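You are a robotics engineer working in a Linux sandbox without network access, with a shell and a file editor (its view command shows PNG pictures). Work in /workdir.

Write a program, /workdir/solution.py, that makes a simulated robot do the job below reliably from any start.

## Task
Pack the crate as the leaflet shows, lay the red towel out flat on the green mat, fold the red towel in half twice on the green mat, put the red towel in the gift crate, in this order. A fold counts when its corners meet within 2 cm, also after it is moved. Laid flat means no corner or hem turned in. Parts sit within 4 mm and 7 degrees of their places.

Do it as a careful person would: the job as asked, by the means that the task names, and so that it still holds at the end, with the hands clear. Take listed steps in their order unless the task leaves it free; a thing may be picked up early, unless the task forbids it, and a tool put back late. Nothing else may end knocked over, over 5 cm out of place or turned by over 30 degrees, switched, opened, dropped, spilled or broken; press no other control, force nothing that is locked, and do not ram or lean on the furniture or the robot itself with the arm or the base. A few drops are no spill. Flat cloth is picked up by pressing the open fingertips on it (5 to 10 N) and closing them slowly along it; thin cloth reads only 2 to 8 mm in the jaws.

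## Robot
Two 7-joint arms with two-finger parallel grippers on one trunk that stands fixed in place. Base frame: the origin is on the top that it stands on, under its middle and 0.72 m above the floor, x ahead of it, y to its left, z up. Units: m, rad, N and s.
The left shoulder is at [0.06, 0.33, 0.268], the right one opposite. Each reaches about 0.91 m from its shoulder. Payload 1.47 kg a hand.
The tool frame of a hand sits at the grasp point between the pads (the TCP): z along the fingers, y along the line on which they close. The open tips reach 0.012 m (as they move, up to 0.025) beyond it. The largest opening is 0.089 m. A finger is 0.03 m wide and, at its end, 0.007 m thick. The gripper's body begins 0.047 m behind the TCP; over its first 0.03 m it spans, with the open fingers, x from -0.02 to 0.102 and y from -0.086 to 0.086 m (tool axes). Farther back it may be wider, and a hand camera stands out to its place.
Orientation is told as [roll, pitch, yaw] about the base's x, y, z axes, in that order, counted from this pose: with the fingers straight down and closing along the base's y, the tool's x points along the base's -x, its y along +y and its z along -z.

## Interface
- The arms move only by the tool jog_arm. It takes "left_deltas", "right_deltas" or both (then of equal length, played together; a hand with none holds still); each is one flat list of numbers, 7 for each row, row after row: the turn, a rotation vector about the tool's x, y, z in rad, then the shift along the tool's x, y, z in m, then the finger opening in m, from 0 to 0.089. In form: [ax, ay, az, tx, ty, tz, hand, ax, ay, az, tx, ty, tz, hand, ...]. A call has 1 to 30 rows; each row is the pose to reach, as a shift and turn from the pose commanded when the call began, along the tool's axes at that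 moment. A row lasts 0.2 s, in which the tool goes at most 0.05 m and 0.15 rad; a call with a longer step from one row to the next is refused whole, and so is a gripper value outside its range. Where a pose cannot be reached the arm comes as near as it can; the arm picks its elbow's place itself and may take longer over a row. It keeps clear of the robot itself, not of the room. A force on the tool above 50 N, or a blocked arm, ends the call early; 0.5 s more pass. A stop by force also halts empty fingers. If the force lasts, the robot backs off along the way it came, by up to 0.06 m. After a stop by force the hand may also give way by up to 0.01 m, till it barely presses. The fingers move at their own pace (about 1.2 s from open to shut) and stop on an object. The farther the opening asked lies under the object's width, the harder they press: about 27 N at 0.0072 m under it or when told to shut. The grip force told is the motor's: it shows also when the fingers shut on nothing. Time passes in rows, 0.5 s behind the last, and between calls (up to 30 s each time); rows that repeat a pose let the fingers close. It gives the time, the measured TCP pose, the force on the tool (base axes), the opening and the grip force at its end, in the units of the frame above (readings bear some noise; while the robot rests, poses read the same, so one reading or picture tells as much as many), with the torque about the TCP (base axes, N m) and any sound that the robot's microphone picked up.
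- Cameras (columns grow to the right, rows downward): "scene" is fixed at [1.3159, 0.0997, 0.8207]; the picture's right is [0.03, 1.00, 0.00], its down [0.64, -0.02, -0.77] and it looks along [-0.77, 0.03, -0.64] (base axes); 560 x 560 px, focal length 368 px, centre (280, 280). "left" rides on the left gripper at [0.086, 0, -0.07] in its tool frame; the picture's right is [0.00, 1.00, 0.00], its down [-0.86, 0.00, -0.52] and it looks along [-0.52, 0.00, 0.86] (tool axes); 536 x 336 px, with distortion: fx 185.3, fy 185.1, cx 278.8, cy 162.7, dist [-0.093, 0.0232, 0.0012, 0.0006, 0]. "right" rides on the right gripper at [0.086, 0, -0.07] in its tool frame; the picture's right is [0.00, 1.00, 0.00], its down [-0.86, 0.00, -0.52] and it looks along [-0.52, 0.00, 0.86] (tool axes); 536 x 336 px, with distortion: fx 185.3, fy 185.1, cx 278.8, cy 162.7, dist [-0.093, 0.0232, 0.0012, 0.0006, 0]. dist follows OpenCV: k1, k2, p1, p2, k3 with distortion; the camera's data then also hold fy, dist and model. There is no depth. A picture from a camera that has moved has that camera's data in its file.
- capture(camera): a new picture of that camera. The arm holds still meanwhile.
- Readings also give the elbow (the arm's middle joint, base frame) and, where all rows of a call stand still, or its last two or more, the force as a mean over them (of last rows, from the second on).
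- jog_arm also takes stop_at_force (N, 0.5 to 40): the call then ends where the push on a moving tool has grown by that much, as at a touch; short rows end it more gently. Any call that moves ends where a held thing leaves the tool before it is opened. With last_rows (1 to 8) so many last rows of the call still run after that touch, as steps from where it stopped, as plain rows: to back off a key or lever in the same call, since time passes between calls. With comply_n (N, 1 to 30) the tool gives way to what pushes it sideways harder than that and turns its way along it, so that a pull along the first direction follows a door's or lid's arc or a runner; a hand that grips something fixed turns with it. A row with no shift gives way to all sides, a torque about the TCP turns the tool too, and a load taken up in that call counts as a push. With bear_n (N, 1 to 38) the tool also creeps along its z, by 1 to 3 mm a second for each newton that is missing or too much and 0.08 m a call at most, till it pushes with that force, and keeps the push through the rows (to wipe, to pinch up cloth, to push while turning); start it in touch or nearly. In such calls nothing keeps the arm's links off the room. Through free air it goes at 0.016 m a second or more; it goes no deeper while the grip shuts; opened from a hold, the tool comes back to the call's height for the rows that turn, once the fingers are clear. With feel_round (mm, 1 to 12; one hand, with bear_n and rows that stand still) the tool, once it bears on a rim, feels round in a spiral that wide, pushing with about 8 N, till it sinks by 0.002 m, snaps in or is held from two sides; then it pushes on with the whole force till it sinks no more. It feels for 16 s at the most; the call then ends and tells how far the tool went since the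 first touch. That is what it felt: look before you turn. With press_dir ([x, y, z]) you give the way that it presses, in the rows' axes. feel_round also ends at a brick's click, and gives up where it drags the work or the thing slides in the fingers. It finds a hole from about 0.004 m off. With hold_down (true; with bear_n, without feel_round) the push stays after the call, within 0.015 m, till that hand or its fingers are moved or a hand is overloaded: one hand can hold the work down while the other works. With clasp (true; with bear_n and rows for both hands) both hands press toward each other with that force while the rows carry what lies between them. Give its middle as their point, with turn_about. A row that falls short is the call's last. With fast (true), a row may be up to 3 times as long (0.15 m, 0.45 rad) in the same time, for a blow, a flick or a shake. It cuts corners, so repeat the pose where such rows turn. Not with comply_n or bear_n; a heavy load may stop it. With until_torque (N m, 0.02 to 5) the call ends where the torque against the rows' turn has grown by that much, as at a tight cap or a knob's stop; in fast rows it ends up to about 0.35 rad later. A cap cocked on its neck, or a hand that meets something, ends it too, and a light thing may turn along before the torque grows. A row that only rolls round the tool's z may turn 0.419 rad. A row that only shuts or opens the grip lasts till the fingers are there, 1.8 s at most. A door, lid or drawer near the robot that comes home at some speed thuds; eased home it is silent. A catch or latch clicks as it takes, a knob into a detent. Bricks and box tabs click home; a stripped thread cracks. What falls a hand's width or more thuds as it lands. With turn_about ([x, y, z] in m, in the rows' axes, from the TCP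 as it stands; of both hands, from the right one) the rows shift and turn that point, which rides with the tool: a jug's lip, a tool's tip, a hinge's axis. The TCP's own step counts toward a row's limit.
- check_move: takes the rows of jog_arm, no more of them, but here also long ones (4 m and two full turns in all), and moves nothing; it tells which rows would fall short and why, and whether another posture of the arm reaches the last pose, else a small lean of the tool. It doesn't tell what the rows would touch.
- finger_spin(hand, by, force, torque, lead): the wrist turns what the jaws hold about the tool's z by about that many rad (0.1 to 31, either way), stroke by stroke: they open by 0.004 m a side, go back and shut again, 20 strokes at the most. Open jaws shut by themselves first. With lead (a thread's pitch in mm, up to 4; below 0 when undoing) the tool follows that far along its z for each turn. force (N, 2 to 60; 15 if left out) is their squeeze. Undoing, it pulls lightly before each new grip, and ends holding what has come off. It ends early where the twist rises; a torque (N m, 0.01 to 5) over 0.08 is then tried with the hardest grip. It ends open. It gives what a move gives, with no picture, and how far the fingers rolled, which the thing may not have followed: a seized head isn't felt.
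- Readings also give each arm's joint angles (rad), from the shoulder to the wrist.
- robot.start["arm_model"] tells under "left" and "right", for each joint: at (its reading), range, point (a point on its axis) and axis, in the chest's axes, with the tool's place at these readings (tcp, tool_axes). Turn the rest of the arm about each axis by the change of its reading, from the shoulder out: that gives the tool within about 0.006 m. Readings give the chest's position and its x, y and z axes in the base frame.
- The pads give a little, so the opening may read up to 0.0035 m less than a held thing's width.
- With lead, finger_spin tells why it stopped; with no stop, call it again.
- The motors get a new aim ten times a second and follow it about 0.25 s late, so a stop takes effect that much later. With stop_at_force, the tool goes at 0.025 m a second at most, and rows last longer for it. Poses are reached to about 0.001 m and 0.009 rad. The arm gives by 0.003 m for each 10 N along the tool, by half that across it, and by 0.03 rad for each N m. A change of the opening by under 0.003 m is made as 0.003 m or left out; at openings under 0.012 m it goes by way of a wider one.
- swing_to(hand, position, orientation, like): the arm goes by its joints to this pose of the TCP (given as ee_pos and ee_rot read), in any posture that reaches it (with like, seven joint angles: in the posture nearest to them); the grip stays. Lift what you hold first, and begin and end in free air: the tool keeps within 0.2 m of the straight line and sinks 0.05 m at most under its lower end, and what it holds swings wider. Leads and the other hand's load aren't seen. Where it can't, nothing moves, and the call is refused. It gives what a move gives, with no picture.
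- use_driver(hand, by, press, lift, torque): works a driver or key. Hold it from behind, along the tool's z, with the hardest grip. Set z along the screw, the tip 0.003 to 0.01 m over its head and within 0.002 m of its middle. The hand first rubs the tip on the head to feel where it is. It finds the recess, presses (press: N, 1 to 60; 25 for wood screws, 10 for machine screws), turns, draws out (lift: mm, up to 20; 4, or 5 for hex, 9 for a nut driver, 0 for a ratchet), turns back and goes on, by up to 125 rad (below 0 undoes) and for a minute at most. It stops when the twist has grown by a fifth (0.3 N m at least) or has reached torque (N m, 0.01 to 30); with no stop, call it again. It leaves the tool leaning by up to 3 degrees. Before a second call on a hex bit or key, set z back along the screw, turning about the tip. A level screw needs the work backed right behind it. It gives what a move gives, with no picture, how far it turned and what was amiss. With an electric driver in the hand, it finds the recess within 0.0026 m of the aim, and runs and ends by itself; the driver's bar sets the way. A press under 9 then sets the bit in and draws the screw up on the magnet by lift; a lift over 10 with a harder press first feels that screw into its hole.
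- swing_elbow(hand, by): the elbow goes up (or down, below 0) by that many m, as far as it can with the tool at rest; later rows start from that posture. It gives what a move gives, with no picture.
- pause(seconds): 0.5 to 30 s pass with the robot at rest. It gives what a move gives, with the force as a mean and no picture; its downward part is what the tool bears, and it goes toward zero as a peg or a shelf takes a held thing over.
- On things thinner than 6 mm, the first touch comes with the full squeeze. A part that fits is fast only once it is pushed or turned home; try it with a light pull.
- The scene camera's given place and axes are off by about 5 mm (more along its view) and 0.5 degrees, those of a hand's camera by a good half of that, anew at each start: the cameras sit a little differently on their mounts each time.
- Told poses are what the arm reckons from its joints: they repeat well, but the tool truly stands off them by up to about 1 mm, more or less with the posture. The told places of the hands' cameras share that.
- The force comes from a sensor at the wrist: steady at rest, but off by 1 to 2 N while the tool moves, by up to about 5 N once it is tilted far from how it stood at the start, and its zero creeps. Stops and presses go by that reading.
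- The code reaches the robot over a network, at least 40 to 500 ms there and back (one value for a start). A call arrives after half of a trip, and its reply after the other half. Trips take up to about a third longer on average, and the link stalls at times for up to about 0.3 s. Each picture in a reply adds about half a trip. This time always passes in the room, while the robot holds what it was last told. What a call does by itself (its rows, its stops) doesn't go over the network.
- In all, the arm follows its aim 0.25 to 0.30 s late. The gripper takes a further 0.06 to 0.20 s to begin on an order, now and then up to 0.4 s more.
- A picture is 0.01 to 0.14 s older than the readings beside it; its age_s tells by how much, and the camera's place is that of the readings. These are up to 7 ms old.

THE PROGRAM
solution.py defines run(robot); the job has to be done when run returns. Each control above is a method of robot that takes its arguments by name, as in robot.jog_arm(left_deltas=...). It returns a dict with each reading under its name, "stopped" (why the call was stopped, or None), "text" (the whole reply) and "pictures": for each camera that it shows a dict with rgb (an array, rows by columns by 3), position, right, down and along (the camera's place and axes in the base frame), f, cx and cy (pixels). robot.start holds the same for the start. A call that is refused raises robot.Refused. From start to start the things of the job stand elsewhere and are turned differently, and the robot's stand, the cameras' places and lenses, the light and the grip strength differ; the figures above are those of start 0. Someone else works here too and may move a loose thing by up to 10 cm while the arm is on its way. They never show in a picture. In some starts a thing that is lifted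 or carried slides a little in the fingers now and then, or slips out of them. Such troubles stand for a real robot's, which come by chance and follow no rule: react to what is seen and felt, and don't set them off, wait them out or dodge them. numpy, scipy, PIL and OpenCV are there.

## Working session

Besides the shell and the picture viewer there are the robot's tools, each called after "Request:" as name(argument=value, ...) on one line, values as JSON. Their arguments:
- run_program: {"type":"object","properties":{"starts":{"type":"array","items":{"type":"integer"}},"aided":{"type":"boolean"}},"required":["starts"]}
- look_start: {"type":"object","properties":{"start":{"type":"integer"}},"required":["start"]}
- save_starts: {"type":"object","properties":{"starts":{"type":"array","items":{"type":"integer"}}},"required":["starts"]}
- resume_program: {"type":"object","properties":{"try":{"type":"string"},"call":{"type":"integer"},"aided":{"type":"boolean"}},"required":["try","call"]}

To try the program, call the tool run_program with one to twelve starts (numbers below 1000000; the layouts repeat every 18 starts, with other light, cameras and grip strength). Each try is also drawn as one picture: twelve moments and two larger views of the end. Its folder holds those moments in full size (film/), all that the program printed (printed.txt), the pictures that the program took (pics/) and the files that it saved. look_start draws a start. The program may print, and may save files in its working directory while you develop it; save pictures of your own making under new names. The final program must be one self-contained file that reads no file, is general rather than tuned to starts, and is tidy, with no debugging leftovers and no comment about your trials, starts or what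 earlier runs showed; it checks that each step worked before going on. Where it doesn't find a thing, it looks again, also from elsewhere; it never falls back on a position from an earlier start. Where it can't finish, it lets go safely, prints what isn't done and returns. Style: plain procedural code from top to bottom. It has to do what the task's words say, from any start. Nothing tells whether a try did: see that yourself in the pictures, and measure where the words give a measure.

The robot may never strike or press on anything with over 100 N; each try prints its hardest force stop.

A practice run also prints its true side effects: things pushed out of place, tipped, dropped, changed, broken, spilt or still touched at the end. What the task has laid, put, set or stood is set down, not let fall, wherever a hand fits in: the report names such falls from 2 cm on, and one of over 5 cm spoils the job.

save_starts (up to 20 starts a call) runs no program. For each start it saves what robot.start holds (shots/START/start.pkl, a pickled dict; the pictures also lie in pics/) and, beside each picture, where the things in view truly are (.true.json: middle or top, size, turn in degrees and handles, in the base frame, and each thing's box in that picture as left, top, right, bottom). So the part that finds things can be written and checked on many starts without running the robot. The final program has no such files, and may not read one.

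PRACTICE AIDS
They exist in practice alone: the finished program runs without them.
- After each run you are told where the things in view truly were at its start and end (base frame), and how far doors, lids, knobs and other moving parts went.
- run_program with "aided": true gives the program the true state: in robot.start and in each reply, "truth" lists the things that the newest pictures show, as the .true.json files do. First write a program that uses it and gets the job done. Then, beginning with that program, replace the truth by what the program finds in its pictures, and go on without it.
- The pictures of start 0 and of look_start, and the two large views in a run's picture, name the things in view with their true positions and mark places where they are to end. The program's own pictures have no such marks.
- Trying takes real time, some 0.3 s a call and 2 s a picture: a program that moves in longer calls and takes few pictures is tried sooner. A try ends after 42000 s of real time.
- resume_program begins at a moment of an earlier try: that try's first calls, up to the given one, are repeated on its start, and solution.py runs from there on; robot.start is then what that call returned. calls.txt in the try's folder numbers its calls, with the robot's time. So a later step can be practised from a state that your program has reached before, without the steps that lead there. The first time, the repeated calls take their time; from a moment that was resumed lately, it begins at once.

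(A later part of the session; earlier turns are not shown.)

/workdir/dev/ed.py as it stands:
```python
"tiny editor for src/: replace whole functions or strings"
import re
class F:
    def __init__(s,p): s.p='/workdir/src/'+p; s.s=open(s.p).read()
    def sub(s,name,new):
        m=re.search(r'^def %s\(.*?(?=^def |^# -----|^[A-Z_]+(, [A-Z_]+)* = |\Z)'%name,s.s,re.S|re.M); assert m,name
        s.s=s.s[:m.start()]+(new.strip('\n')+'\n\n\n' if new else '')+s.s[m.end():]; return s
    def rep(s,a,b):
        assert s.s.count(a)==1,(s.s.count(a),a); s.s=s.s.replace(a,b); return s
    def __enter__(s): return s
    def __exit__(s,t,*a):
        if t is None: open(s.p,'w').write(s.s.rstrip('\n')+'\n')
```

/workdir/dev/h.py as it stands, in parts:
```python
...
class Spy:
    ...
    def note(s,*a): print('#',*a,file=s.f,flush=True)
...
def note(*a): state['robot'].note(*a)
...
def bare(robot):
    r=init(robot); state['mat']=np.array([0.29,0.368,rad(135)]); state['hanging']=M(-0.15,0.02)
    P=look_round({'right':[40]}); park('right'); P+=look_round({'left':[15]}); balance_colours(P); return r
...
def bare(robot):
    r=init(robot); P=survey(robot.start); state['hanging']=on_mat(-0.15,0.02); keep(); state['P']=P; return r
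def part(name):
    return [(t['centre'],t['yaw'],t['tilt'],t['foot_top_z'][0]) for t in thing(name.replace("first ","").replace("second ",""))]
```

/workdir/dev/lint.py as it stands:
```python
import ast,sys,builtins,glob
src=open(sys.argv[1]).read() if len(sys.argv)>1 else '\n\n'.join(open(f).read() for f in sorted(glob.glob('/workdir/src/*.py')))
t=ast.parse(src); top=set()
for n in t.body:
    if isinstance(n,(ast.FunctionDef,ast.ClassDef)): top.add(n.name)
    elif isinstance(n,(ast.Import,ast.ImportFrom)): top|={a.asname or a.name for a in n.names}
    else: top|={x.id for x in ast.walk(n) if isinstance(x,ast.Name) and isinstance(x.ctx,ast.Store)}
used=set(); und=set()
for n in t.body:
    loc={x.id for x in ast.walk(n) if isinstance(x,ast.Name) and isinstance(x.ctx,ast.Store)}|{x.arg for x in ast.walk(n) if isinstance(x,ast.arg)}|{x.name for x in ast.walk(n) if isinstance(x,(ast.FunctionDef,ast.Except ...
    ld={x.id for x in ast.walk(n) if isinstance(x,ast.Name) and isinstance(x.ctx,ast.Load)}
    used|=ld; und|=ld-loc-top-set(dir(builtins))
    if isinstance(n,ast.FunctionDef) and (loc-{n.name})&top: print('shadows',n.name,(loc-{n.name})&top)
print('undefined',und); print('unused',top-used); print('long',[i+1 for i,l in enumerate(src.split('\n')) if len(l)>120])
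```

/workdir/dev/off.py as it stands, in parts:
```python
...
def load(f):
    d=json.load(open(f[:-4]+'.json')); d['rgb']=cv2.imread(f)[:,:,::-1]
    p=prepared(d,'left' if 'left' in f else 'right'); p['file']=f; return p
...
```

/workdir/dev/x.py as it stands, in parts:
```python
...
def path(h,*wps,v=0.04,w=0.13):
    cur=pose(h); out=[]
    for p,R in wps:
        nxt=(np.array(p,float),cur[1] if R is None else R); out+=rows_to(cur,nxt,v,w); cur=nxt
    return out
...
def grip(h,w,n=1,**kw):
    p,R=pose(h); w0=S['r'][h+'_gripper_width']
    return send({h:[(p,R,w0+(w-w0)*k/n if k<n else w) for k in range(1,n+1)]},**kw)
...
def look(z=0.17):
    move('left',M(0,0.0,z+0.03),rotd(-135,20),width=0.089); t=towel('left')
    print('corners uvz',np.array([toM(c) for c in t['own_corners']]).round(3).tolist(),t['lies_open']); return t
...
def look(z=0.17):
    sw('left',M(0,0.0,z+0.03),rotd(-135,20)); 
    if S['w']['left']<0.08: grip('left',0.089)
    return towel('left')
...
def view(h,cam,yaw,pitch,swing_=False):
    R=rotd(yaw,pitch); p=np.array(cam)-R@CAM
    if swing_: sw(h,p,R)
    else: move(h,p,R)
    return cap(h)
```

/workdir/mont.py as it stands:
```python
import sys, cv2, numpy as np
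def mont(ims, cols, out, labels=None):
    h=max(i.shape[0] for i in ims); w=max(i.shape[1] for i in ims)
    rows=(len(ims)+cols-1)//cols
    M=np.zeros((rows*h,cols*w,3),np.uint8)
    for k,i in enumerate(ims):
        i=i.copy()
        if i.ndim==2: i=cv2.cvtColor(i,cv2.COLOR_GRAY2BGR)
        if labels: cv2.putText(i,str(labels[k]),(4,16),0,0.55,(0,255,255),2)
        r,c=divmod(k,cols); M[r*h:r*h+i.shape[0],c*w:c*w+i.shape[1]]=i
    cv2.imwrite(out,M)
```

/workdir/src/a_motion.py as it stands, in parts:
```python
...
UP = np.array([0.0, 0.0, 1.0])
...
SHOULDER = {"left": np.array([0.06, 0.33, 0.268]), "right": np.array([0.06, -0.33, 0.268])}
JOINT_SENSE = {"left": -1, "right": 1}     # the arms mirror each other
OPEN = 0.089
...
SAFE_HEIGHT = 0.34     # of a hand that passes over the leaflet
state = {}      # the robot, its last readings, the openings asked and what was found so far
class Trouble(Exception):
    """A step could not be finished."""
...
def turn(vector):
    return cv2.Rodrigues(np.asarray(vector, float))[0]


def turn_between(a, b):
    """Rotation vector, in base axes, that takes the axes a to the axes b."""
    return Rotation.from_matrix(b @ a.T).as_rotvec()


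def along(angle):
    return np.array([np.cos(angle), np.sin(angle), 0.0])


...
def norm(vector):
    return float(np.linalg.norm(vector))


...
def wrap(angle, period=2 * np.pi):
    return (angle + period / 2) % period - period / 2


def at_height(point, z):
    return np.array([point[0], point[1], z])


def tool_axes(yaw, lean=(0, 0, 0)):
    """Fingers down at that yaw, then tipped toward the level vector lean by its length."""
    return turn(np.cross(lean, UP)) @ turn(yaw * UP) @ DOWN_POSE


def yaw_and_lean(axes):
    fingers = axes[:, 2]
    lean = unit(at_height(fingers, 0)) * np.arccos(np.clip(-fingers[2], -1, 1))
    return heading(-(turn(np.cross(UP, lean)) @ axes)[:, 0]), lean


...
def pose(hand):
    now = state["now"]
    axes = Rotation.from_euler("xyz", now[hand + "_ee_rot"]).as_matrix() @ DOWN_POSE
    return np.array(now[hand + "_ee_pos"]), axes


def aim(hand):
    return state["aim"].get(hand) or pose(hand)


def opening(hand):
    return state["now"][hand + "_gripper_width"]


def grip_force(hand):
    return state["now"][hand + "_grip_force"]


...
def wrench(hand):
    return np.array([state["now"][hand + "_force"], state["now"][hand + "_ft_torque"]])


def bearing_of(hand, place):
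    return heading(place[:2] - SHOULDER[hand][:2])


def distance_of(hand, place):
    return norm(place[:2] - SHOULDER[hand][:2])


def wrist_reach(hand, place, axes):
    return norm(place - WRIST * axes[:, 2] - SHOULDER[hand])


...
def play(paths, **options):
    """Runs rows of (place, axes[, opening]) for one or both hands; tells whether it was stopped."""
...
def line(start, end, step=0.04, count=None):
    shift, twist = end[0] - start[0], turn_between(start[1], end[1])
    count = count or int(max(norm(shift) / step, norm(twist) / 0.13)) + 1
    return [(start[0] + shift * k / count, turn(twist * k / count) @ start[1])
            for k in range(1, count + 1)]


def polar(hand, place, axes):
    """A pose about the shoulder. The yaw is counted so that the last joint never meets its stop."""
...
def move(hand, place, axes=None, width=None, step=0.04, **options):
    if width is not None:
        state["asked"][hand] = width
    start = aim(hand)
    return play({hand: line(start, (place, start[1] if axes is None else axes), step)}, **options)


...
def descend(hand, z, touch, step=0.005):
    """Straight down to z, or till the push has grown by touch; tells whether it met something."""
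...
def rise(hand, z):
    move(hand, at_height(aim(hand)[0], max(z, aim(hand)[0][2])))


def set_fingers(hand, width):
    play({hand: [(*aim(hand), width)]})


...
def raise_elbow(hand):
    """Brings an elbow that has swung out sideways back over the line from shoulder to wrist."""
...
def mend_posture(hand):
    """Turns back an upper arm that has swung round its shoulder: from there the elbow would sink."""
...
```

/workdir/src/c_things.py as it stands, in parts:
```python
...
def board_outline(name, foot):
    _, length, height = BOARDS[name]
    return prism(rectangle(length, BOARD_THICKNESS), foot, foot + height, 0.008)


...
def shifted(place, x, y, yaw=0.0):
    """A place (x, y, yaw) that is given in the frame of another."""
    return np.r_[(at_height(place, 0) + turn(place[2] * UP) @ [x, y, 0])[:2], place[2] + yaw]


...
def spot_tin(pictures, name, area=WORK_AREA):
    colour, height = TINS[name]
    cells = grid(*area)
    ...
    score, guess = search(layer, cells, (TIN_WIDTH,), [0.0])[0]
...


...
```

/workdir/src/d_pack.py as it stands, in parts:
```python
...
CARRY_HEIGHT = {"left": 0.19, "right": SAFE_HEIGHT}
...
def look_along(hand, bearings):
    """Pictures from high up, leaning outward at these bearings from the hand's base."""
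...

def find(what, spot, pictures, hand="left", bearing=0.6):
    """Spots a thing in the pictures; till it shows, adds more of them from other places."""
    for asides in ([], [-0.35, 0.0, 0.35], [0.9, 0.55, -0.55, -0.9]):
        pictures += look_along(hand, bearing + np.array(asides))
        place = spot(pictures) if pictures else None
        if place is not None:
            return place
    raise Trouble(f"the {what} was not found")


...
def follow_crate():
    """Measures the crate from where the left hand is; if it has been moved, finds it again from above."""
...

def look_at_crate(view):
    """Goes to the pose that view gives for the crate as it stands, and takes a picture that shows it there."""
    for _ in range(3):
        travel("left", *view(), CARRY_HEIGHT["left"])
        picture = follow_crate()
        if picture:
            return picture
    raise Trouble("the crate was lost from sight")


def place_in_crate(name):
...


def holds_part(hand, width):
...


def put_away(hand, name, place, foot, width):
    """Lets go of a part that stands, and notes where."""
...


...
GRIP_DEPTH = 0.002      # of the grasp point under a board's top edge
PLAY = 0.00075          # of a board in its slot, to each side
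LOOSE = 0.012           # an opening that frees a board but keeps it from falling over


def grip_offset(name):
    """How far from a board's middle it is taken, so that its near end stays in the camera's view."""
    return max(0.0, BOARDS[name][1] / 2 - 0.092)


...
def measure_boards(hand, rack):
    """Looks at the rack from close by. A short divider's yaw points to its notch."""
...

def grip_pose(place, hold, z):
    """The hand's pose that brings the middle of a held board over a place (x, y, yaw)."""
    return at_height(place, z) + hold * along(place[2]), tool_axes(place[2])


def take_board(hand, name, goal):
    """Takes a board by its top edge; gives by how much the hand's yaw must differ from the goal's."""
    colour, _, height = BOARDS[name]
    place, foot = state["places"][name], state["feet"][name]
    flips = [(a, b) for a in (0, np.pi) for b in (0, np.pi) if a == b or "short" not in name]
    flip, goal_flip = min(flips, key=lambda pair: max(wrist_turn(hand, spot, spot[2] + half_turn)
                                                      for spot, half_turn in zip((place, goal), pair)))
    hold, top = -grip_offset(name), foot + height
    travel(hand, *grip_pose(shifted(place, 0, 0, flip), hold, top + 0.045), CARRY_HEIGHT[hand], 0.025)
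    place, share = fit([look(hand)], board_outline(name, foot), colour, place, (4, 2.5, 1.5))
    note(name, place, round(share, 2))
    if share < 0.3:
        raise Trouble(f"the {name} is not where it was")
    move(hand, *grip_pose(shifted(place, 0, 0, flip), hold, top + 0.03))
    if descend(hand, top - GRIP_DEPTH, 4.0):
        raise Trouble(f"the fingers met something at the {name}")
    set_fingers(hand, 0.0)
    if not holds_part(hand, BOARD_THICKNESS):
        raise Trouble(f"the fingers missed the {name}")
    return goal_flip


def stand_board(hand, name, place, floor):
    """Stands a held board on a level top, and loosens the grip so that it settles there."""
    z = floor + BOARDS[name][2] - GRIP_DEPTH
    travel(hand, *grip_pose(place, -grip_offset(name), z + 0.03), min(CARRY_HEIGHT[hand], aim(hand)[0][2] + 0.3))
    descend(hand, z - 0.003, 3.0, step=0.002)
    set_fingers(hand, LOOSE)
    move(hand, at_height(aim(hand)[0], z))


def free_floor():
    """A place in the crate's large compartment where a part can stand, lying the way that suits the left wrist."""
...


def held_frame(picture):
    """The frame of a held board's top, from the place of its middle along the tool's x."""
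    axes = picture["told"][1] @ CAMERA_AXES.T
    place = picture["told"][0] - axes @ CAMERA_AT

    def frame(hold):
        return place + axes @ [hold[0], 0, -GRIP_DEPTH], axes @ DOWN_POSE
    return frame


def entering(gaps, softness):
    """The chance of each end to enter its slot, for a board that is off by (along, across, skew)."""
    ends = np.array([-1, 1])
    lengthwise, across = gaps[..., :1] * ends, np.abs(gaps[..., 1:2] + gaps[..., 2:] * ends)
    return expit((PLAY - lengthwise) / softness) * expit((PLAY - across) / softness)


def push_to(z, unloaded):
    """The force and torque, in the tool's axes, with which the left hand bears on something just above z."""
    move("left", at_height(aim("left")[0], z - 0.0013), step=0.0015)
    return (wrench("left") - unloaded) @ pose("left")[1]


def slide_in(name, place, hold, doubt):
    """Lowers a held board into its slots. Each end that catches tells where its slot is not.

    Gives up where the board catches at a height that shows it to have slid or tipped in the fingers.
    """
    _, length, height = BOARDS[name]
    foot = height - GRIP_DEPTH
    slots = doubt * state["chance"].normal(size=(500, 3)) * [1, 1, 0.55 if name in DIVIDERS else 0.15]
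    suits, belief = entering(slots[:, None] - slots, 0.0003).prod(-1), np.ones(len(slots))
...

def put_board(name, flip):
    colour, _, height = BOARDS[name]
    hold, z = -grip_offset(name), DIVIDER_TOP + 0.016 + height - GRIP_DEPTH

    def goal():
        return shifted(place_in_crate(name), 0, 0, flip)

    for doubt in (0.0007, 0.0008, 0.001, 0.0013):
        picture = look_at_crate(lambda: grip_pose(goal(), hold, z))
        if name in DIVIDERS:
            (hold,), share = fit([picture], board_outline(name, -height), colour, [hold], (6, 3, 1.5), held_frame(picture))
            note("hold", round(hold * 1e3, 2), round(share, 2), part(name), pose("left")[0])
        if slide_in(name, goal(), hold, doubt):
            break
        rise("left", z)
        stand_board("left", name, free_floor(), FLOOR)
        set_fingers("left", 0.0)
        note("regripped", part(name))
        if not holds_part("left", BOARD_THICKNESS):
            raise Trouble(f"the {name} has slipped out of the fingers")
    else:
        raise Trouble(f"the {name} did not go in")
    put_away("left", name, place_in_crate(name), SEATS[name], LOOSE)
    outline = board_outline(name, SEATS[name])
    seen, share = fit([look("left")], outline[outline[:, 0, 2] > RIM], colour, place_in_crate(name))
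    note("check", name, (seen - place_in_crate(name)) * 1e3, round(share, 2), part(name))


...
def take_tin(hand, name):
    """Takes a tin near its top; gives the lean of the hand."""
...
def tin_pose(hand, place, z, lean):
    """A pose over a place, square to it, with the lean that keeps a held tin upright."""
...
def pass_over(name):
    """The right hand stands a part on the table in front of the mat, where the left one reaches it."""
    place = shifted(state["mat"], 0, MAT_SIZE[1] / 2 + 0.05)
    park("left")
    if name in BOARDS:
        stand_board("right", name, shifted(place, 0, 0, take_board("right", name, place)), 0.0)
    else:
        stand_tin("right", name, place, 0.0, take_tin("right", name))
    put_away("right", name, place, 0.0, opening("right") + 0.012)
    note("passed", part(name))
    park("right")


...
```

```bash
cd /workdir && python - <<'E'
import re,glob,numpy as np
for kind,ax in (('long',np.array([-.707,.707])),('short',np.array([.707,.707]))):
  out=[]
  for d in sorted(glob.glob('runs/112_start*')):
    for l in open(d+'/log.txt'):
        if l.startswith('# hold'):
            h=float(l.split()[2]); 
            if (h<-15)!=(kind=='long'): continue
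            P=eval(l[l.index('[('):l.rindex(')]')+2]); tcp=np.array([float(x) for x in l[l.rindex('[')+1:l.rindex(']')].split()])
            c=max(P,key=lambda p:p[0][2]); out.append((h,1e3*(np.array(c[0][:2])-tcp[:2])@ax,1e3*(tcp[2]-0.048-c[3]),c[2]))
  o=np.array(out); print(kind,'meas',o[:,0].round(1),'\n true',o[:,1].round(1),'\n slid',o[:,2].round(),'\n tilt',o[:,3])
E
tail -8 runs/112_start115/log.txt | cut -c1-400; cat dev/off.py; python - <<'E'
import cv2,numpy as np,json,colorsys
for s in (1,2,3,4,5,6,8,9,10,12,13,14,15,17):
  row=[]
  for cam in ('right',):
    im=cv2.imread(f'/workdir/shots/{s}/pics/000_{cam}.png')[...,::-1].astype(np.float32); c=json.load(open(f'/workdir/shots/{s}/pics/000_{cam}.json'))
    d=json.load(open(f'/workdir/shots/{s}/pics/000_{cam}.true.json')); d=d if isinstance(d,list) else d['things']
    R=np.array([c['right'],c['down'],c['along']]); K=np.array([[c['f'],0,c['cx']],[0,c['fy'],c['cy']],[0,0,1]])
    pts={t['name'][:3]:t['centre'][:2]+[t['foot_top_z'][1]] for t in d if 'tin' in t['name']}; pts['mat']=[0.5,0.3,0.003]
    for n,p in pts.items():
        x,y=cv2.projectPoints((R@(np.array(p)-c['position']))[None],np.zeros(3),np.zeros(3),K,np.array(c['dist']))[0].ravel().round().astype(int)
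        if 3<x<530 and 3<y<330:
            rgb=np.median(im[y-2:y+3,x-2:x+3].reshape(-1,3),0); h,sa,v=colorsys.rgb_to_hsv(*rgb); row.append('%s %d,%d,%d h%d s%.2f'%(n,*rgb,h*360,sa))
  print(s,' | '.join(row))
E
```

```text
long meas [-25.6 -25.6 -25.9 -24.9 -25.5 -25.  -26.1 -25.  -26.  -25.6 -25.2 -26.3
 -25.8 -25.8 -25.2] 
 true [-24.7 -25.5 -24.1 -23.5 -24.7 -26.2 -26.7 -24.5 -25.5 -24.1 -24.8 -25.1
 -25.5 -24.7 -24.2] 
 slid [13.  0. 12. -0. -1.  6.  1.  0. -1. -0.  1. 15.  1.  0.  0.] 
 tilt [4. 0. 3. 0. 0. 2. 1. 0. 0. 0. 0. 4. 0. 0. 0.]
short meas [-1.2  2.3  4.4  5.2  6.1  1.3  2.5 -0.5  1.2 -3.2  2.2 -0.6 -2.2 -3.2
 -3.2 -2.8 -0.1 -1.2 -1.4 -1.6 -1.8  1.7 -2.5 -2.7 -0.3 -1.2 -2.1 -2.1
 -0.6 -1.5 -1.4  0.4 -0.7 -0.8  1.3  0.6] 
 true [-0.5 -0.9 -1.3 -0.5 -1.4 -0.6 -0.3  0.1 -1.8 -1.2  0.5  1.  -1.8 -2.2
 -1.9 -1.6 -1.1 -1.  -1.1 -0.9 -0.8 -2.4 -2.1 -0.9 -1.3 -0.3 -0.6 -1.
 -0.3 -1.  -0.8  0.8  0.4 -0.2 -0.5 -0.1] 
 slid [ 1.  0.  0.  1.  0.  3. -0.  1.  1. -0.  7.  0. -1.  0.  0. -0.  5. -0.
 -0. -1.  0.  1.  0. -1.  1.  1. -0. -0. -0. -1.  1. -1.  1.  1.  7.  6.] 
 tilt [0. 0. 0. 0. 0. 1. 0. 0. 0. 0. 1. 0. 0. 0. 0. 0. 1. 0. 0. 0. 0. 0. 0. 0.
 0. 0. 0. 0. 0. 0. 0. 0. 0. 0. 1. 1.]
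# [([0.65, -0.345, 0.031], 180.0, 0, 0.006)]
36 jog_a t=70.8 (1) l n=1 p=[0.7287, 0.3751, 0.2974] r=[0.002, 0.347, -1.569] F=[0.0, -0.1, -0.1] T=[0.02, -0.01, 0.0] w=0.0888 g=0.0 q=[0.16, 0.95, -0.37, 0.48, -0.05, 1.72, 1.51]  
37 jog_a t=71.7 (1) l n=1 p=[0.7287, 0.3751, 0.2973] r=[0.002, 0.347, -1.569] F=[-0.1, 0.1, 0.0] T=[-0.01, -0.03, 0.0] w=0.0888 g=0.0 q=[0.16, 0.95, -0.37, 0.48, -0.05, 1.72, 1.51]  
38 jog_a t=72.6 (1) r n=1 p=[0.6644, -0.3542, 0.1451] r=[-0.002, 0.347, -1.567] F=[0.6, -0.2, -0.2] T=[0.03, 0.08, 0.05] w=0.0888 g=0.1 q=[-0.38, 0.59, 0.29, 1.52, 0.2, 1.11, -1.8]  
39 jog_a t=74.3 (3) r n=5 p=[0.6643, -0.3544, 0.339] r=[-0.002, 0.347, -1.571] F=[0.7, -0.2, -1.0] T=[0.07, 0.1, 0.04] w=0.0888 g=0.2 q=[-0.36, 0.56, 0.31, 1.01, 0.18, 1.63, -1.66]  
40 check_move every row is in reach
41 jog_a t=80.3 (11) r n=29 p=[0.6954, -0.2911, 0.3395] r=[0.044, 0.319, 1.7] F=[-0.6, 0.2, 0.2] T=[-0.02, -0.09, 0.03] w=0.0888 g=0.1 q=[0.26, 0.92, -0.32, 0.37, -0.07, 1.89, 1.49]  ['right hand out of reach, approached as far as the arm can: row 25 (row 25: the arm is stretched; short by 0.004 m and 0.14 rad)']
# FAILED Trouble('the right arm could not go where it was sent') [('run', 5), ('pack_crate', 1096), ('find_again', 1062), ('views_round', 656)]
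import sys; sys.path.insert(0,'/workdir')
from dev.h import *
import json,os
from mont import mont
state.update(mount={h:np.zeros(6) for h in HANDS},gains={h:np.ones(3) for h in HANDS})
def load(f):
    d=json.load(open(f[:-4]+'.json')); d['rgb']=cv2.imread(f)[:,:,::-1]
    p=prepared(d,'left' if 'left' in f else 'right'); p['file']=f; return p
def loadrun(run): return [load(f) for f in sorted(glob.glob(f'/workdir/runs/{run}/pics/*.png')) if 'scene' not in f]
def truth(s):
    T={}
    for f in glob.glob(f'/workdir/shots/{s%18}/pics/*.true.json'):
        for t in json.load(open(f))['things']:
            p=np.array(t.get('centre',t.get('top'))); L=T.setdefault(t['name'],[])
            if not any(np.allclose(p,q) for q in L): L.append(p)
    return T
def overlay(pic,items,sc=2):
    im=cv2.resize(pic['rgb'][:,:,::-1].clip(0,255).astype(np.uint8),None,fx=sc,fy=sc,interpolation=cv2.INTER_CUBIC)
    for outline,frame,colour in items:
        v,f,q,n,w=find_edges(pic,outline,frame,colour,1.5); uv=project(pic,frame[0]+outline[:,0]@frame[1].T)
        for a,b,o in zip(uv[v],q[v],f[v]):
            cv2.circle(im,tuple(np.round((a+.5)*sc-.5).astype(int).tolist()),1,(255,0,0),-1)
            if o: cv2.circle(im,tuple(np.round((b+.5)*sc-.5).astype(int).tolist()),1,(0,0,255),-1)
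    return im
1 gre 111,105,84 h46 s0.24 | tea 72,105,81 h136 s0.31 | can 159,97,109 h348 s0.39 | coc 92,67,112 h273 s0.40 | mat 55,89,69 h144 s0.38
2 gre 177,163,140 h37 s0.21 | tea 171,198,164 h107 s0.17 | can 241,162,175 h350 s0.33 | coc 148,106,166 h282 s0.36 | mat 105,150,118 h137 s0.30
3 gre 222,201,165 h37 s0.26 | tea 102,147,104 h122 s0.31 | can 255,190,186 h3 s0.27 | coc 143,98,151 h290 s0.35 | mat 96,134,100 h126 s0.28
4 gre 204,184,150 h37 s0.26 | tea 155,179,146 h103 s0.18 | can 229,128,141 h352 s0.44 | coc 144,105,158 h284 s0.34 | mat 91,130,102 h136 s0.30
5 gre 164,150,125 h38 s0.24 | tea 73,124,90 h139 s0.41 | can 217,143,157 h348 s0.34 | coc 134,102,156 h275 s0.35 | mat 79,120,96 h144 s0.34
6 gre 246,234,207 h41 s0.16 | tea 174,207,176 h123 s0.16 | can 255,163,183 h346 s0.36 | coc 191,159,209 h278 s0.24 | mat 105,155,126 h145 s0.32
8 gre 190,178,158 h37 s0.17 | tea 171,199,170 h117 s0.15 | can 240,154,171 h348 s0.36 | coc 145,106,168 h277 s0.37 | mat 97,143,115 h143 s0.32
9 gre 193,199,182 h81 s0.09 | tea 87,161,121 h147 s0.46 | can 245,176,202 h337 s0.28 | coc 231,230,255 h242 s0.10 | mat 130,148,124 h105 s0.16
10 gre 184,183,163 h57 s0.11 | tea 71,131,97 h146 s0.46 | can 235,163,181 h345 s0.31 | coc 125,121,139 h253 s0.13 | mat 83,134,110 h151 s0.38
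12 gre 224,216,194 h44 s0.13 | tea 83,152,115 h147 s0.45 | can 253,156,188 h340 s0.38 | coc 218,199,243 h265 s0.18 | mat 103,158,136 h155 s0.35
13 gre 208,197,167 h43 s0.20 | tea 89,151,109 h139 s0.41 | can 46,44,36 h48 s0.22 | coc 178,151,197 h275 s0.23 | mat 101,153,120 h141 s0.34
14 can 227,139,152 h351 s0.39
15 gre 118,109,88 h42 s0.25 | tea 59,102,74 h140 s0.42 | can 188,131,139 h351 s0.30 | coc 110,87,128 h273 s0.32 | mat 64,100,80 h146 s0.36
17 gre 228,226,201 h55 s0.12 | tea 84,151,111 h144 s0.44 | can 254,231,239 h339 s0.09 | coc 153,119,187 h270 s0.36 | mat 101,153,127 h150 s0.34
```

```bash
cd /workdir && grep '^# \(tea\|found tea\)' runs/112_start104/log.txt | cut -c1-120; python - <<'E'
import sys; sys.path.insert(0,'dev')
from ed import F
with F('a_motion.py') as f:
    f.sub('arc','''
def arc(hand, start, end, straight=False):
    """Rows that lead round the arm's own base; with straight, they leave the line only where the base is near."""
    a, b = polar(hand, *start), polar(hand, *end)
    wrist = np.pi - JOINT_SENSE[hand] * state["now"][hand + "_joint angles"][6]
    a[3] = wrist + wrap(a[3] - wrist)
    for count in range(1, 300):
        rows = []
        for k in range(count + 1):
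            reach, bearing, z, yaw, lean_x, lean_y = a + (b - a) * k / count
            if straight:
                chord = start[0] + (end[0] - start[0]) * k / count
                reach, bearing = max(distance_of(hand, chord), min(reach, 0.28)), bearing_of(hand, chord)
            rows.append((at_height(SHOULDER[hand] + reach * along(bearing), z),
                         tool_axes(yaw + bearing, turn(bearing * UP) @ [lean_x, lean_y, 0])))
        if all(norm(q[0] - p[0]) < 0.04 and norm(turn_between(p[1], q[1])) < 0.13
               for p, q in zip(rows, rows[1:])):
            return rows[1:]
''')
    f.sub('travel','''
def raised(hand, place, axes, height):
    """A pose at that height at least; it is drawn toward the base if the arm would else be stretched."""
    high, most = at_height(place, max(height, place[2])), max(0.66, wrist_reach(hand, place, axes))
    while wrist_reach(hand, high, axes) > most and distance_of(hand, high) > 0.3:
        high = high - 0.01 * along(bearing_of(hand, place))
    return high, axes


def travel(hand, place, axes, height, width=None):
    """Up to a clear height, round the base, and down to the place. A part is carried over the table."""
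    if width is not None:
        state["asked"][hand] = width
    mend_posture(hand)
    start = aim(hand)
    lifted, above = raised(hand, *start, height), raised(hand, place, axes, height)
    rows = line(start, lifted) if height > start[0][2] + 0.002 else []
    rows += arc(hand, lifted, above, straight=bool(state["places"]) and grip_force(hand) > 5)
    rows += line(above, (place, axes)) if above[0][2] > place[2] + 0.002 else []
    if play({hand: rows}):
        raise Trouble(state["now"]["stopped"] or f"the {hand} arm does not reach that far")
    raise_elbow(hand)
''')
with F('d_pack.py') as f:
    f.sub('held_frame','')
    f.rep('LOOSE = 0.012 ','NOTCH_LEVEL = 0.028     # of a short divider\'s foot where its notch meets the long divider\nLOOSE = 0.012 ')
    f.sub('entering','''
def passing(name, gaps, softness):
    """The chance of each end to pass, for a board that is off by (along, across, skew).

    A short divider's front end passes where its notch fits over the long divider.
    """
    def within(gap):
        return expit((PLAY - gap) / softness)

    ahead, across, skew = np.moveaxis(gaps, -1, 0)
    front = within(abs(ahead)) if "short" in name else within(ahead) * within(abs(across + skew))
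    return np.stack([within(-ahead) * within(abs(across - skew)), front], -1)
''')
    f.sub('grip_pose','''
def grip_pose(name, place, z, flip=0.0):
    """The hand's pose for a board at a place (x, y, yaw). Its end on the camera's side stays in view."""
    yaw = place[2] + flip
    return at_height(place, z) - max(0.0, BOARDS[name][1] / 2 - 0.117) * along(yaw), tool_axes(yaw)
''')
    f.sub('grip_pose','''
def grip_pose(place, z, flip=0.0):
    return at_height(place, z), tool_axes(place[2] + flip)
''')
    f.sub('grip_offset','')
    f.sub('slide_in','''
def slide_in(name, flip, doubt):
    """Lowers a held board into its slots. Each end that catches tells where they are not.

    Gives up where the board catches at a height that shows it to have slid or tipped in the fingers.
    """
    _, length, height = BOARDS[name]
    place, foot = place_in_crate(name), height - GRIP_DEPTH
    slots = doubt * state["chance"].normal(size=(500, 3)) * [1.3, 1, 2.4 * length]
    chances, belief = passing(name, slots[:, None] - slots, 0.0003), np.ones(len(slots))
    suits = chances[..., 0] * (chances[..., 1] + 0.5 * ("short" in name))
    z = aim("left")[0][2] - 0.003
    for _ in range(14):
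        x, y, skew = slots[np.argmax(suits @ belief)]
        play({"left": [(at_height(aim("left")[0], z + 0.003), aim("left")[1]),
                       grip_pose(shifted(place, x, y, 2 * skew / length), z + 0.003, flip)]})
        unloaded = wrench("left")
        push, torque = push_to(z, unloaded)
        if push[2] < 1.2:
            descend("left", SEATS[name] + foot - 0.004, 1.8, step=0.0012)
            z = pose("left")[0][2]
            if z - foot < SEATS[name] + 0.011:
                note("IN", name, round(z - foot, 4), np.array([x, y, skew]) * 1e3)
                return True
            push, torque = push_to(z, unloaded)
        tcp, axes = pose("left")
        off, push, torque = np.array([tcp + foot * axes[:, 2] - at_height(place, 0), push, torque]) @ turn(place[2] * UP)
        off[2] = wrap(yaw_and_lean(axes)[0] - place[2], np.pi) * length / 2
        note("foot", round(z - foot, 4), off * 1e3, round(push[2], 1), round(torque[1], 2))
        if push[2] < 1.0:
            continue
        back, front = passing(name, off - slots, 0.00015).T
        if "short" in name and abs(z - foot - NOTCH_LEVEL - 0.003) < 0.007:
            belief *= (0.05 + back) * (1 - 0.95 * front)
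        elif not -0.0035 < z - foot - RIM < (0.004 if "long" in name else 0.01):
            break
        elif "short" in name:
            belief *= 1 - 0.95 * back
        else:
            contact = -(torque[1] + foot * push[0]) / push[2] / length
            belief *= (1 - 0.95 * back * (contact < 0.27)) * (1 - 0.95 * front * (contact > -0.27))
    return False
''')
    f.sub('push_to','''
def push_to(z, unloaded):
    """The force and torque on the left hand when it is sent a little under z."""
    move("left", at_height(aim("left")[0], z - 0.0013), step=0.0015)
    return wrench("left") - unloaded
''')
    f.rep('''    hold, top = -grip_offset(name), foot + height
    travel(hand, *grip_pose(shifted(place, 0, 0, flip), hold, top + 0.045), CARRY_HEIGHT[hand], 0.025)''','''    top = foot + height
    travel(hand, *grip_pose(place, top + 0.045, flip), CARRY_HEIGHT[hand], 0.025)''')
    f.rep('grip_pose(shifted(place, 0, 0, flip), hold, top + 0.03)','grip_pose(place, top + 0.03, flip)')
    f.rep('if share < 0.3:\n        raise Trouble(f"the {name} is not where it was")','if share < 0.45:\n        raise Trouble(f"the {name} is not where it was")')
    f.rep('grip_pose(place, -grip_offset(name), z + 0.03), min(CARRY_HEIGHT[hand], aim(hand)[0][2] + 0.3))','grip_pose(place, z + 0.03), height)')
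    f.rep('def stand_board(hand, name, place, floor):','def stand_board(hand, name, place, floor, height):')
    f.rep('take_board("right", name, place)), 0.0)','take_board("right", name, place)), 0.0, SAFE_HEIGHT)')
    f.rep('stand_board(hand, name, place, floor)\n','stand_board(hand, name, place, floor, CARRY_HEIGHT[hand])\n')
    f.sub('look_at_crate','''
def look_at_crate(view, height=CARRY_HEIGHT["left"]):
    """Goes to the pose that view gives for the crate as it stands, and measures the crate from there."""
    for _ in range(3):
        travel("left", *view(), height)
        if follow_crate():
            return
    raise Trouble("the crate was lost from sight")
''')
    f.sub('put_board','''
def put_board(name, flip):
    """Sets a board into its slots. If it does not go in, it is stood on the crate's floor for a new grip."""
    colour, _, height = BOARDS[name]
    z, over = DIVIDER_TOP + 0.022 + height - GRIP_DEPTH, CARRY_HEIGHT["left"]
    for doubt in (0.0007, 0.0009, 0.0011, 0.0013):
        look_at_crate(lambda: grip_pose(place_in_crate(name), z, flip), over)
        note("hold", part(name), pose("left")[0])
        if slide_in(name, flip, doubt):
            break
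        over = z
        stand_board("left", name, free_floor(), FLOOR, over)
        set_fingers("left", 0.0)
        note("regripped", part(name))
        if not holds_part("left", BOARD_THICKNESS):
            raise Trouble(f"the {name} has slipped out of the fingers")
    else:
        raise Trouble(f"the {name} did not go in")
    put_away("left", name, place_in_crate(name), SEATS[name], LOOSE)
    outline = board_outline(name, SEATS[name])
    seen, share = fit([look("left")], outline[outline[:, 0, 2] > RIM], colour, place_in_crate(name))
    note("check", name, (seen - place_in_crate(name)) * 1e3, round(share, 2), part(name))
    if share < 0.5:
        raise Trouble(f"the {name} does not stand in its place")
''')
    f.rep('def find(what,','''def views_over(hand, place):
    """Pictures from right over a place, with the camera on four sides of it."""
    bearing, pictures = bearing_of(hand, place), []
    over = at_height(SHOULDER[hand] + np.clip(distance_of(hand, place), 0.26, 0.63) * along(bearing), 0.16)
    asides = np.array([-2.2, -0.75, 0.75, 2.2])
    for aside in asides * (1 if polar(hand, *aim(hand))[3] < np.pi else -1):
        travel(hand, over, tool_axes(bearing + np.pi + aside), 0.0 if pictures else CARRY_HEIGHT[hand], OPEN)
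        pictures.append(look(hand))
    return pictures


def find(what,''')
E
mkdir -p dev/data; cat > solution.py <<'E'
import sys; sys.path.insert(0,'/workdir')
from dev.h import *
def raw(P): return [(p['hand'],{k:p['raw'][k] for k in('rgb','position','right','down','along','f','fy','cx','cy','dist')}) for p in P]
@guarded
def run(robot):
    r=bare(robot); P=state['P']; rng=np.random.default_rng(START); h='left'
    rack = find("rack", spot_rack, P)[0]
    state["feet"] = {name: RACK_TOP if name in BOARDS else 0.0 for name in PLACES}
    for tin in TINS: state["places"][tin] = spot_tin(P, tin, (rack, 0.33))
    measure_boards(h, rack)
    pickle.dump(dict(P=raw(P),st={k:state[k] for k in KEEP+('places',)}),open(f'/workdir/dev/data/{START}_ref.pkl','wb'))
    names=list(PLACES); k=[0,3,1,6,4,2][START%6]
    for n in names[k:]+names[:k]:
        try:
            if n in BOARDS:
                flip=take_board(h,n,place_in_crate(n)); goal=grip_pose(place_in_crate(n),0.19,flip)
            else:
                lean=take_tin(h,n); goal=tin_pose(h,place_in_crate(n),0.19,lean)
        except Trouble as t:
            note('skip',n,t); set_fingers(h,min(OPEN,opening(h)+0.012)); rise(h,0.19); continue
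        up=raised(h,*aim(h),0.19); rows=line(aim(h),up)+arc(h,up,goal,True); at=int(rng.integers(2,14)); w=opening(h)+0.012
        play({h:rows[:at]+[(*x,w) for x in rows[at:at+4]]}); state['asked'][h]=OPEN; spot=aim(h)[0]
        far=look_along(h,bearing_of(h,spot)+np.array([-0.4,0,0.4])); r.capture(camera='scene'); T=part(n)
        note('dropped',n,at,T)
        if not T: continue
        olds=[state['places'][m][:2] for m in names[1:3] if m!=n] if 'short' in n else []
        t=max(T,key=lambda t:min([norm(t[0][:2]-o) for o in olds]+[1]))
        near=views_over(h,np.array(t[0]))
        pickle.dump(dict(name=n,far=raw(far),near=raw(near),truth=t,spot=spot,places=dict(state['places']),all=r.truth),open(f'/workdir/dev/data/{START}_{names.index(n)}.pkl','wb'))
        state['places'][n]=np.array(t[0])
E
python dev/lint.py | grep -v shadows
```

```text
# found tea tin [0.6063 0.2663 0.    ]
# tea tin [0.5967 0.2697] 0.38 2.5 0.0 [([0.607, 0.26, 0.035], 34.0, 0, 0.0)]
# found tea tin [0.6063 0.2663 0.    ] [([0.607, 0.26, 0.035], 34.0, 0, 0.0)]
# tea tin [0.5965 0.2697] 0.35 2.5 0.0 [([0.607, 0.26, 0.035], 34.0, 0, 0.0)]
# found tea tin [0.6063 0.2663 0.    ] [([0.607, 0.26, 0.035], 34.0, 0, 0.0)]
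# tea tin [0.5962 0.27  ] 0.31 2.5 0.0 [([0.607, 0.26, 0.035], 34.0, 0, 0.0)]
# found tea tin [0.6063 0.2663 0.    ] [([0.607, 0.26, 0.035], 34.0, 0, 0.0)]
# tea tin [0.5962 0.2698] 0.33 2.5 0.0 [([0.607, 0.26, 0.035], 34.0, 0, 0.0)]
undefined {'part', 'note', 'corners', 'mm', 'shot', 'spread'}
unused {'fold_again', 'survey', 'CAMERA_AXES', 'lay_out', 'pack_crate', 'fold_once', 'views_over', 'stow'}
long [888, 1013, 1085, 1532, 1813]
```

```bash
cd /workdir; cat solution.py; wc -l src/*.py; ls runs | tail -5; ls dev dev/data 2>/dev/null
```

```text
import sys; sys.path.insert(0,'/workdir')
from dev.h import *
def raw(P): return [(p['hand'],{k:p['raw'][k] for k in('rgb','position','right','down','along','f','fy','cx','cy','dist')}) for p in P]
@guarded
def run(robot):
    r=bare(robot); P=state['P']; rng=np.random.default_rng(START); h='left'
    rack = find("rack", spot_rack, P)[0]
    state["feet"] = {name: RACK_TOP if name in BOARDS else 0.0 for name in PLACES}
    for tin in TINS: state["places"][tin] = spot_tin(P, tin, (rack, 0.33))
    measure_boards(h, rack)
    pickle.dump(dict(P=raw(P),st={k:state[k] for k in KEEP+('places',)}),open(f'/workdir/dev/data/{START}_ref.pkl','wb'))
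    names=list(PLACES); k=[0,3,1,6,4,2][START%6]
    for n in names[k:]+names[:k]:
        try:
            if n in BOARDS:
                flip=take_board(h,n,place_in_crate(n)); goal=grip_pose(place_in_crate(n),0.19,flip)
            else:
                lean=take_tin(h,n); goal=tin_pose(h,place_in_crate(n),0.19,lean)
        except Trouble as t:
            note('skip',n,t); set_fingers(h,min(OPEN,opening(h)+0.012)); rise(h,0.19); continue
        up=raised(h,*aim(h),0.19); rows=line(aim(h),up)+arc(h,up,goal,True); at=int(rng.integers(2,14)); w=opening(h)+0.012
        play({h:rows[:at]+[(*x,w) for x in rows[at:at+4]]}); state['asked'][h]=OPEN; spot=aim(h)[0]
        far=look_along(h,bearing_of(h,spot)+np.array([-0.4,0,0.4])); r.capture(camera='scene'); T=part(n)
        note('dropped',n,at,T)
        if not T: continue
        olds=[state['places'][m][:2] for m in names[1:3] if m!=n] if 'short' in n else []
        t=max(T,key=lambda t:min([norm(t[0][:2]-o) for o in olds]+[1]))
        near=views_over(h,np.array(t[0]))
        pickle.dump(dict(name=n,far=raw(far),near=raw(near),truth=t,spot=spot,places=dict(state['places']),all=r.truth),open(f'/workdir/dev/data/{START}_{names.index(n)}.pkl','wb'))
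        state['places'][n]=np.array(t[0])
  280 src/a_motion.py
  206 src/b_vision.py
  137 src/c_things.py
  482 src/d_pack.py
  585 src/e_towel.py
  139 src/f_fold.py
 1829 total
112_start107
112_start108
112_start109
112_start110
112_start115
dev:
__pycache__
cal
corn.py
corn2.py
corn3.py
crate_fit.npy
data
e_towel_old.txt
e_towel_old2.txt
ed.py
fit.py
h.py
heaps.py
hems.pkl
hems.py
hems2.py
hems3.py
kin.py
last.py
leaf.py
leaf2.py
lint.py
maps.py
off.py
post.py
queue.txt
rows.py
rows2.py
rows3.py
state0.pkl
strip.py
t1.py
t2.py
t3.py
t4.py
t5.py
t6.py
t7.py
tools.py
x.py

dev/data:
```

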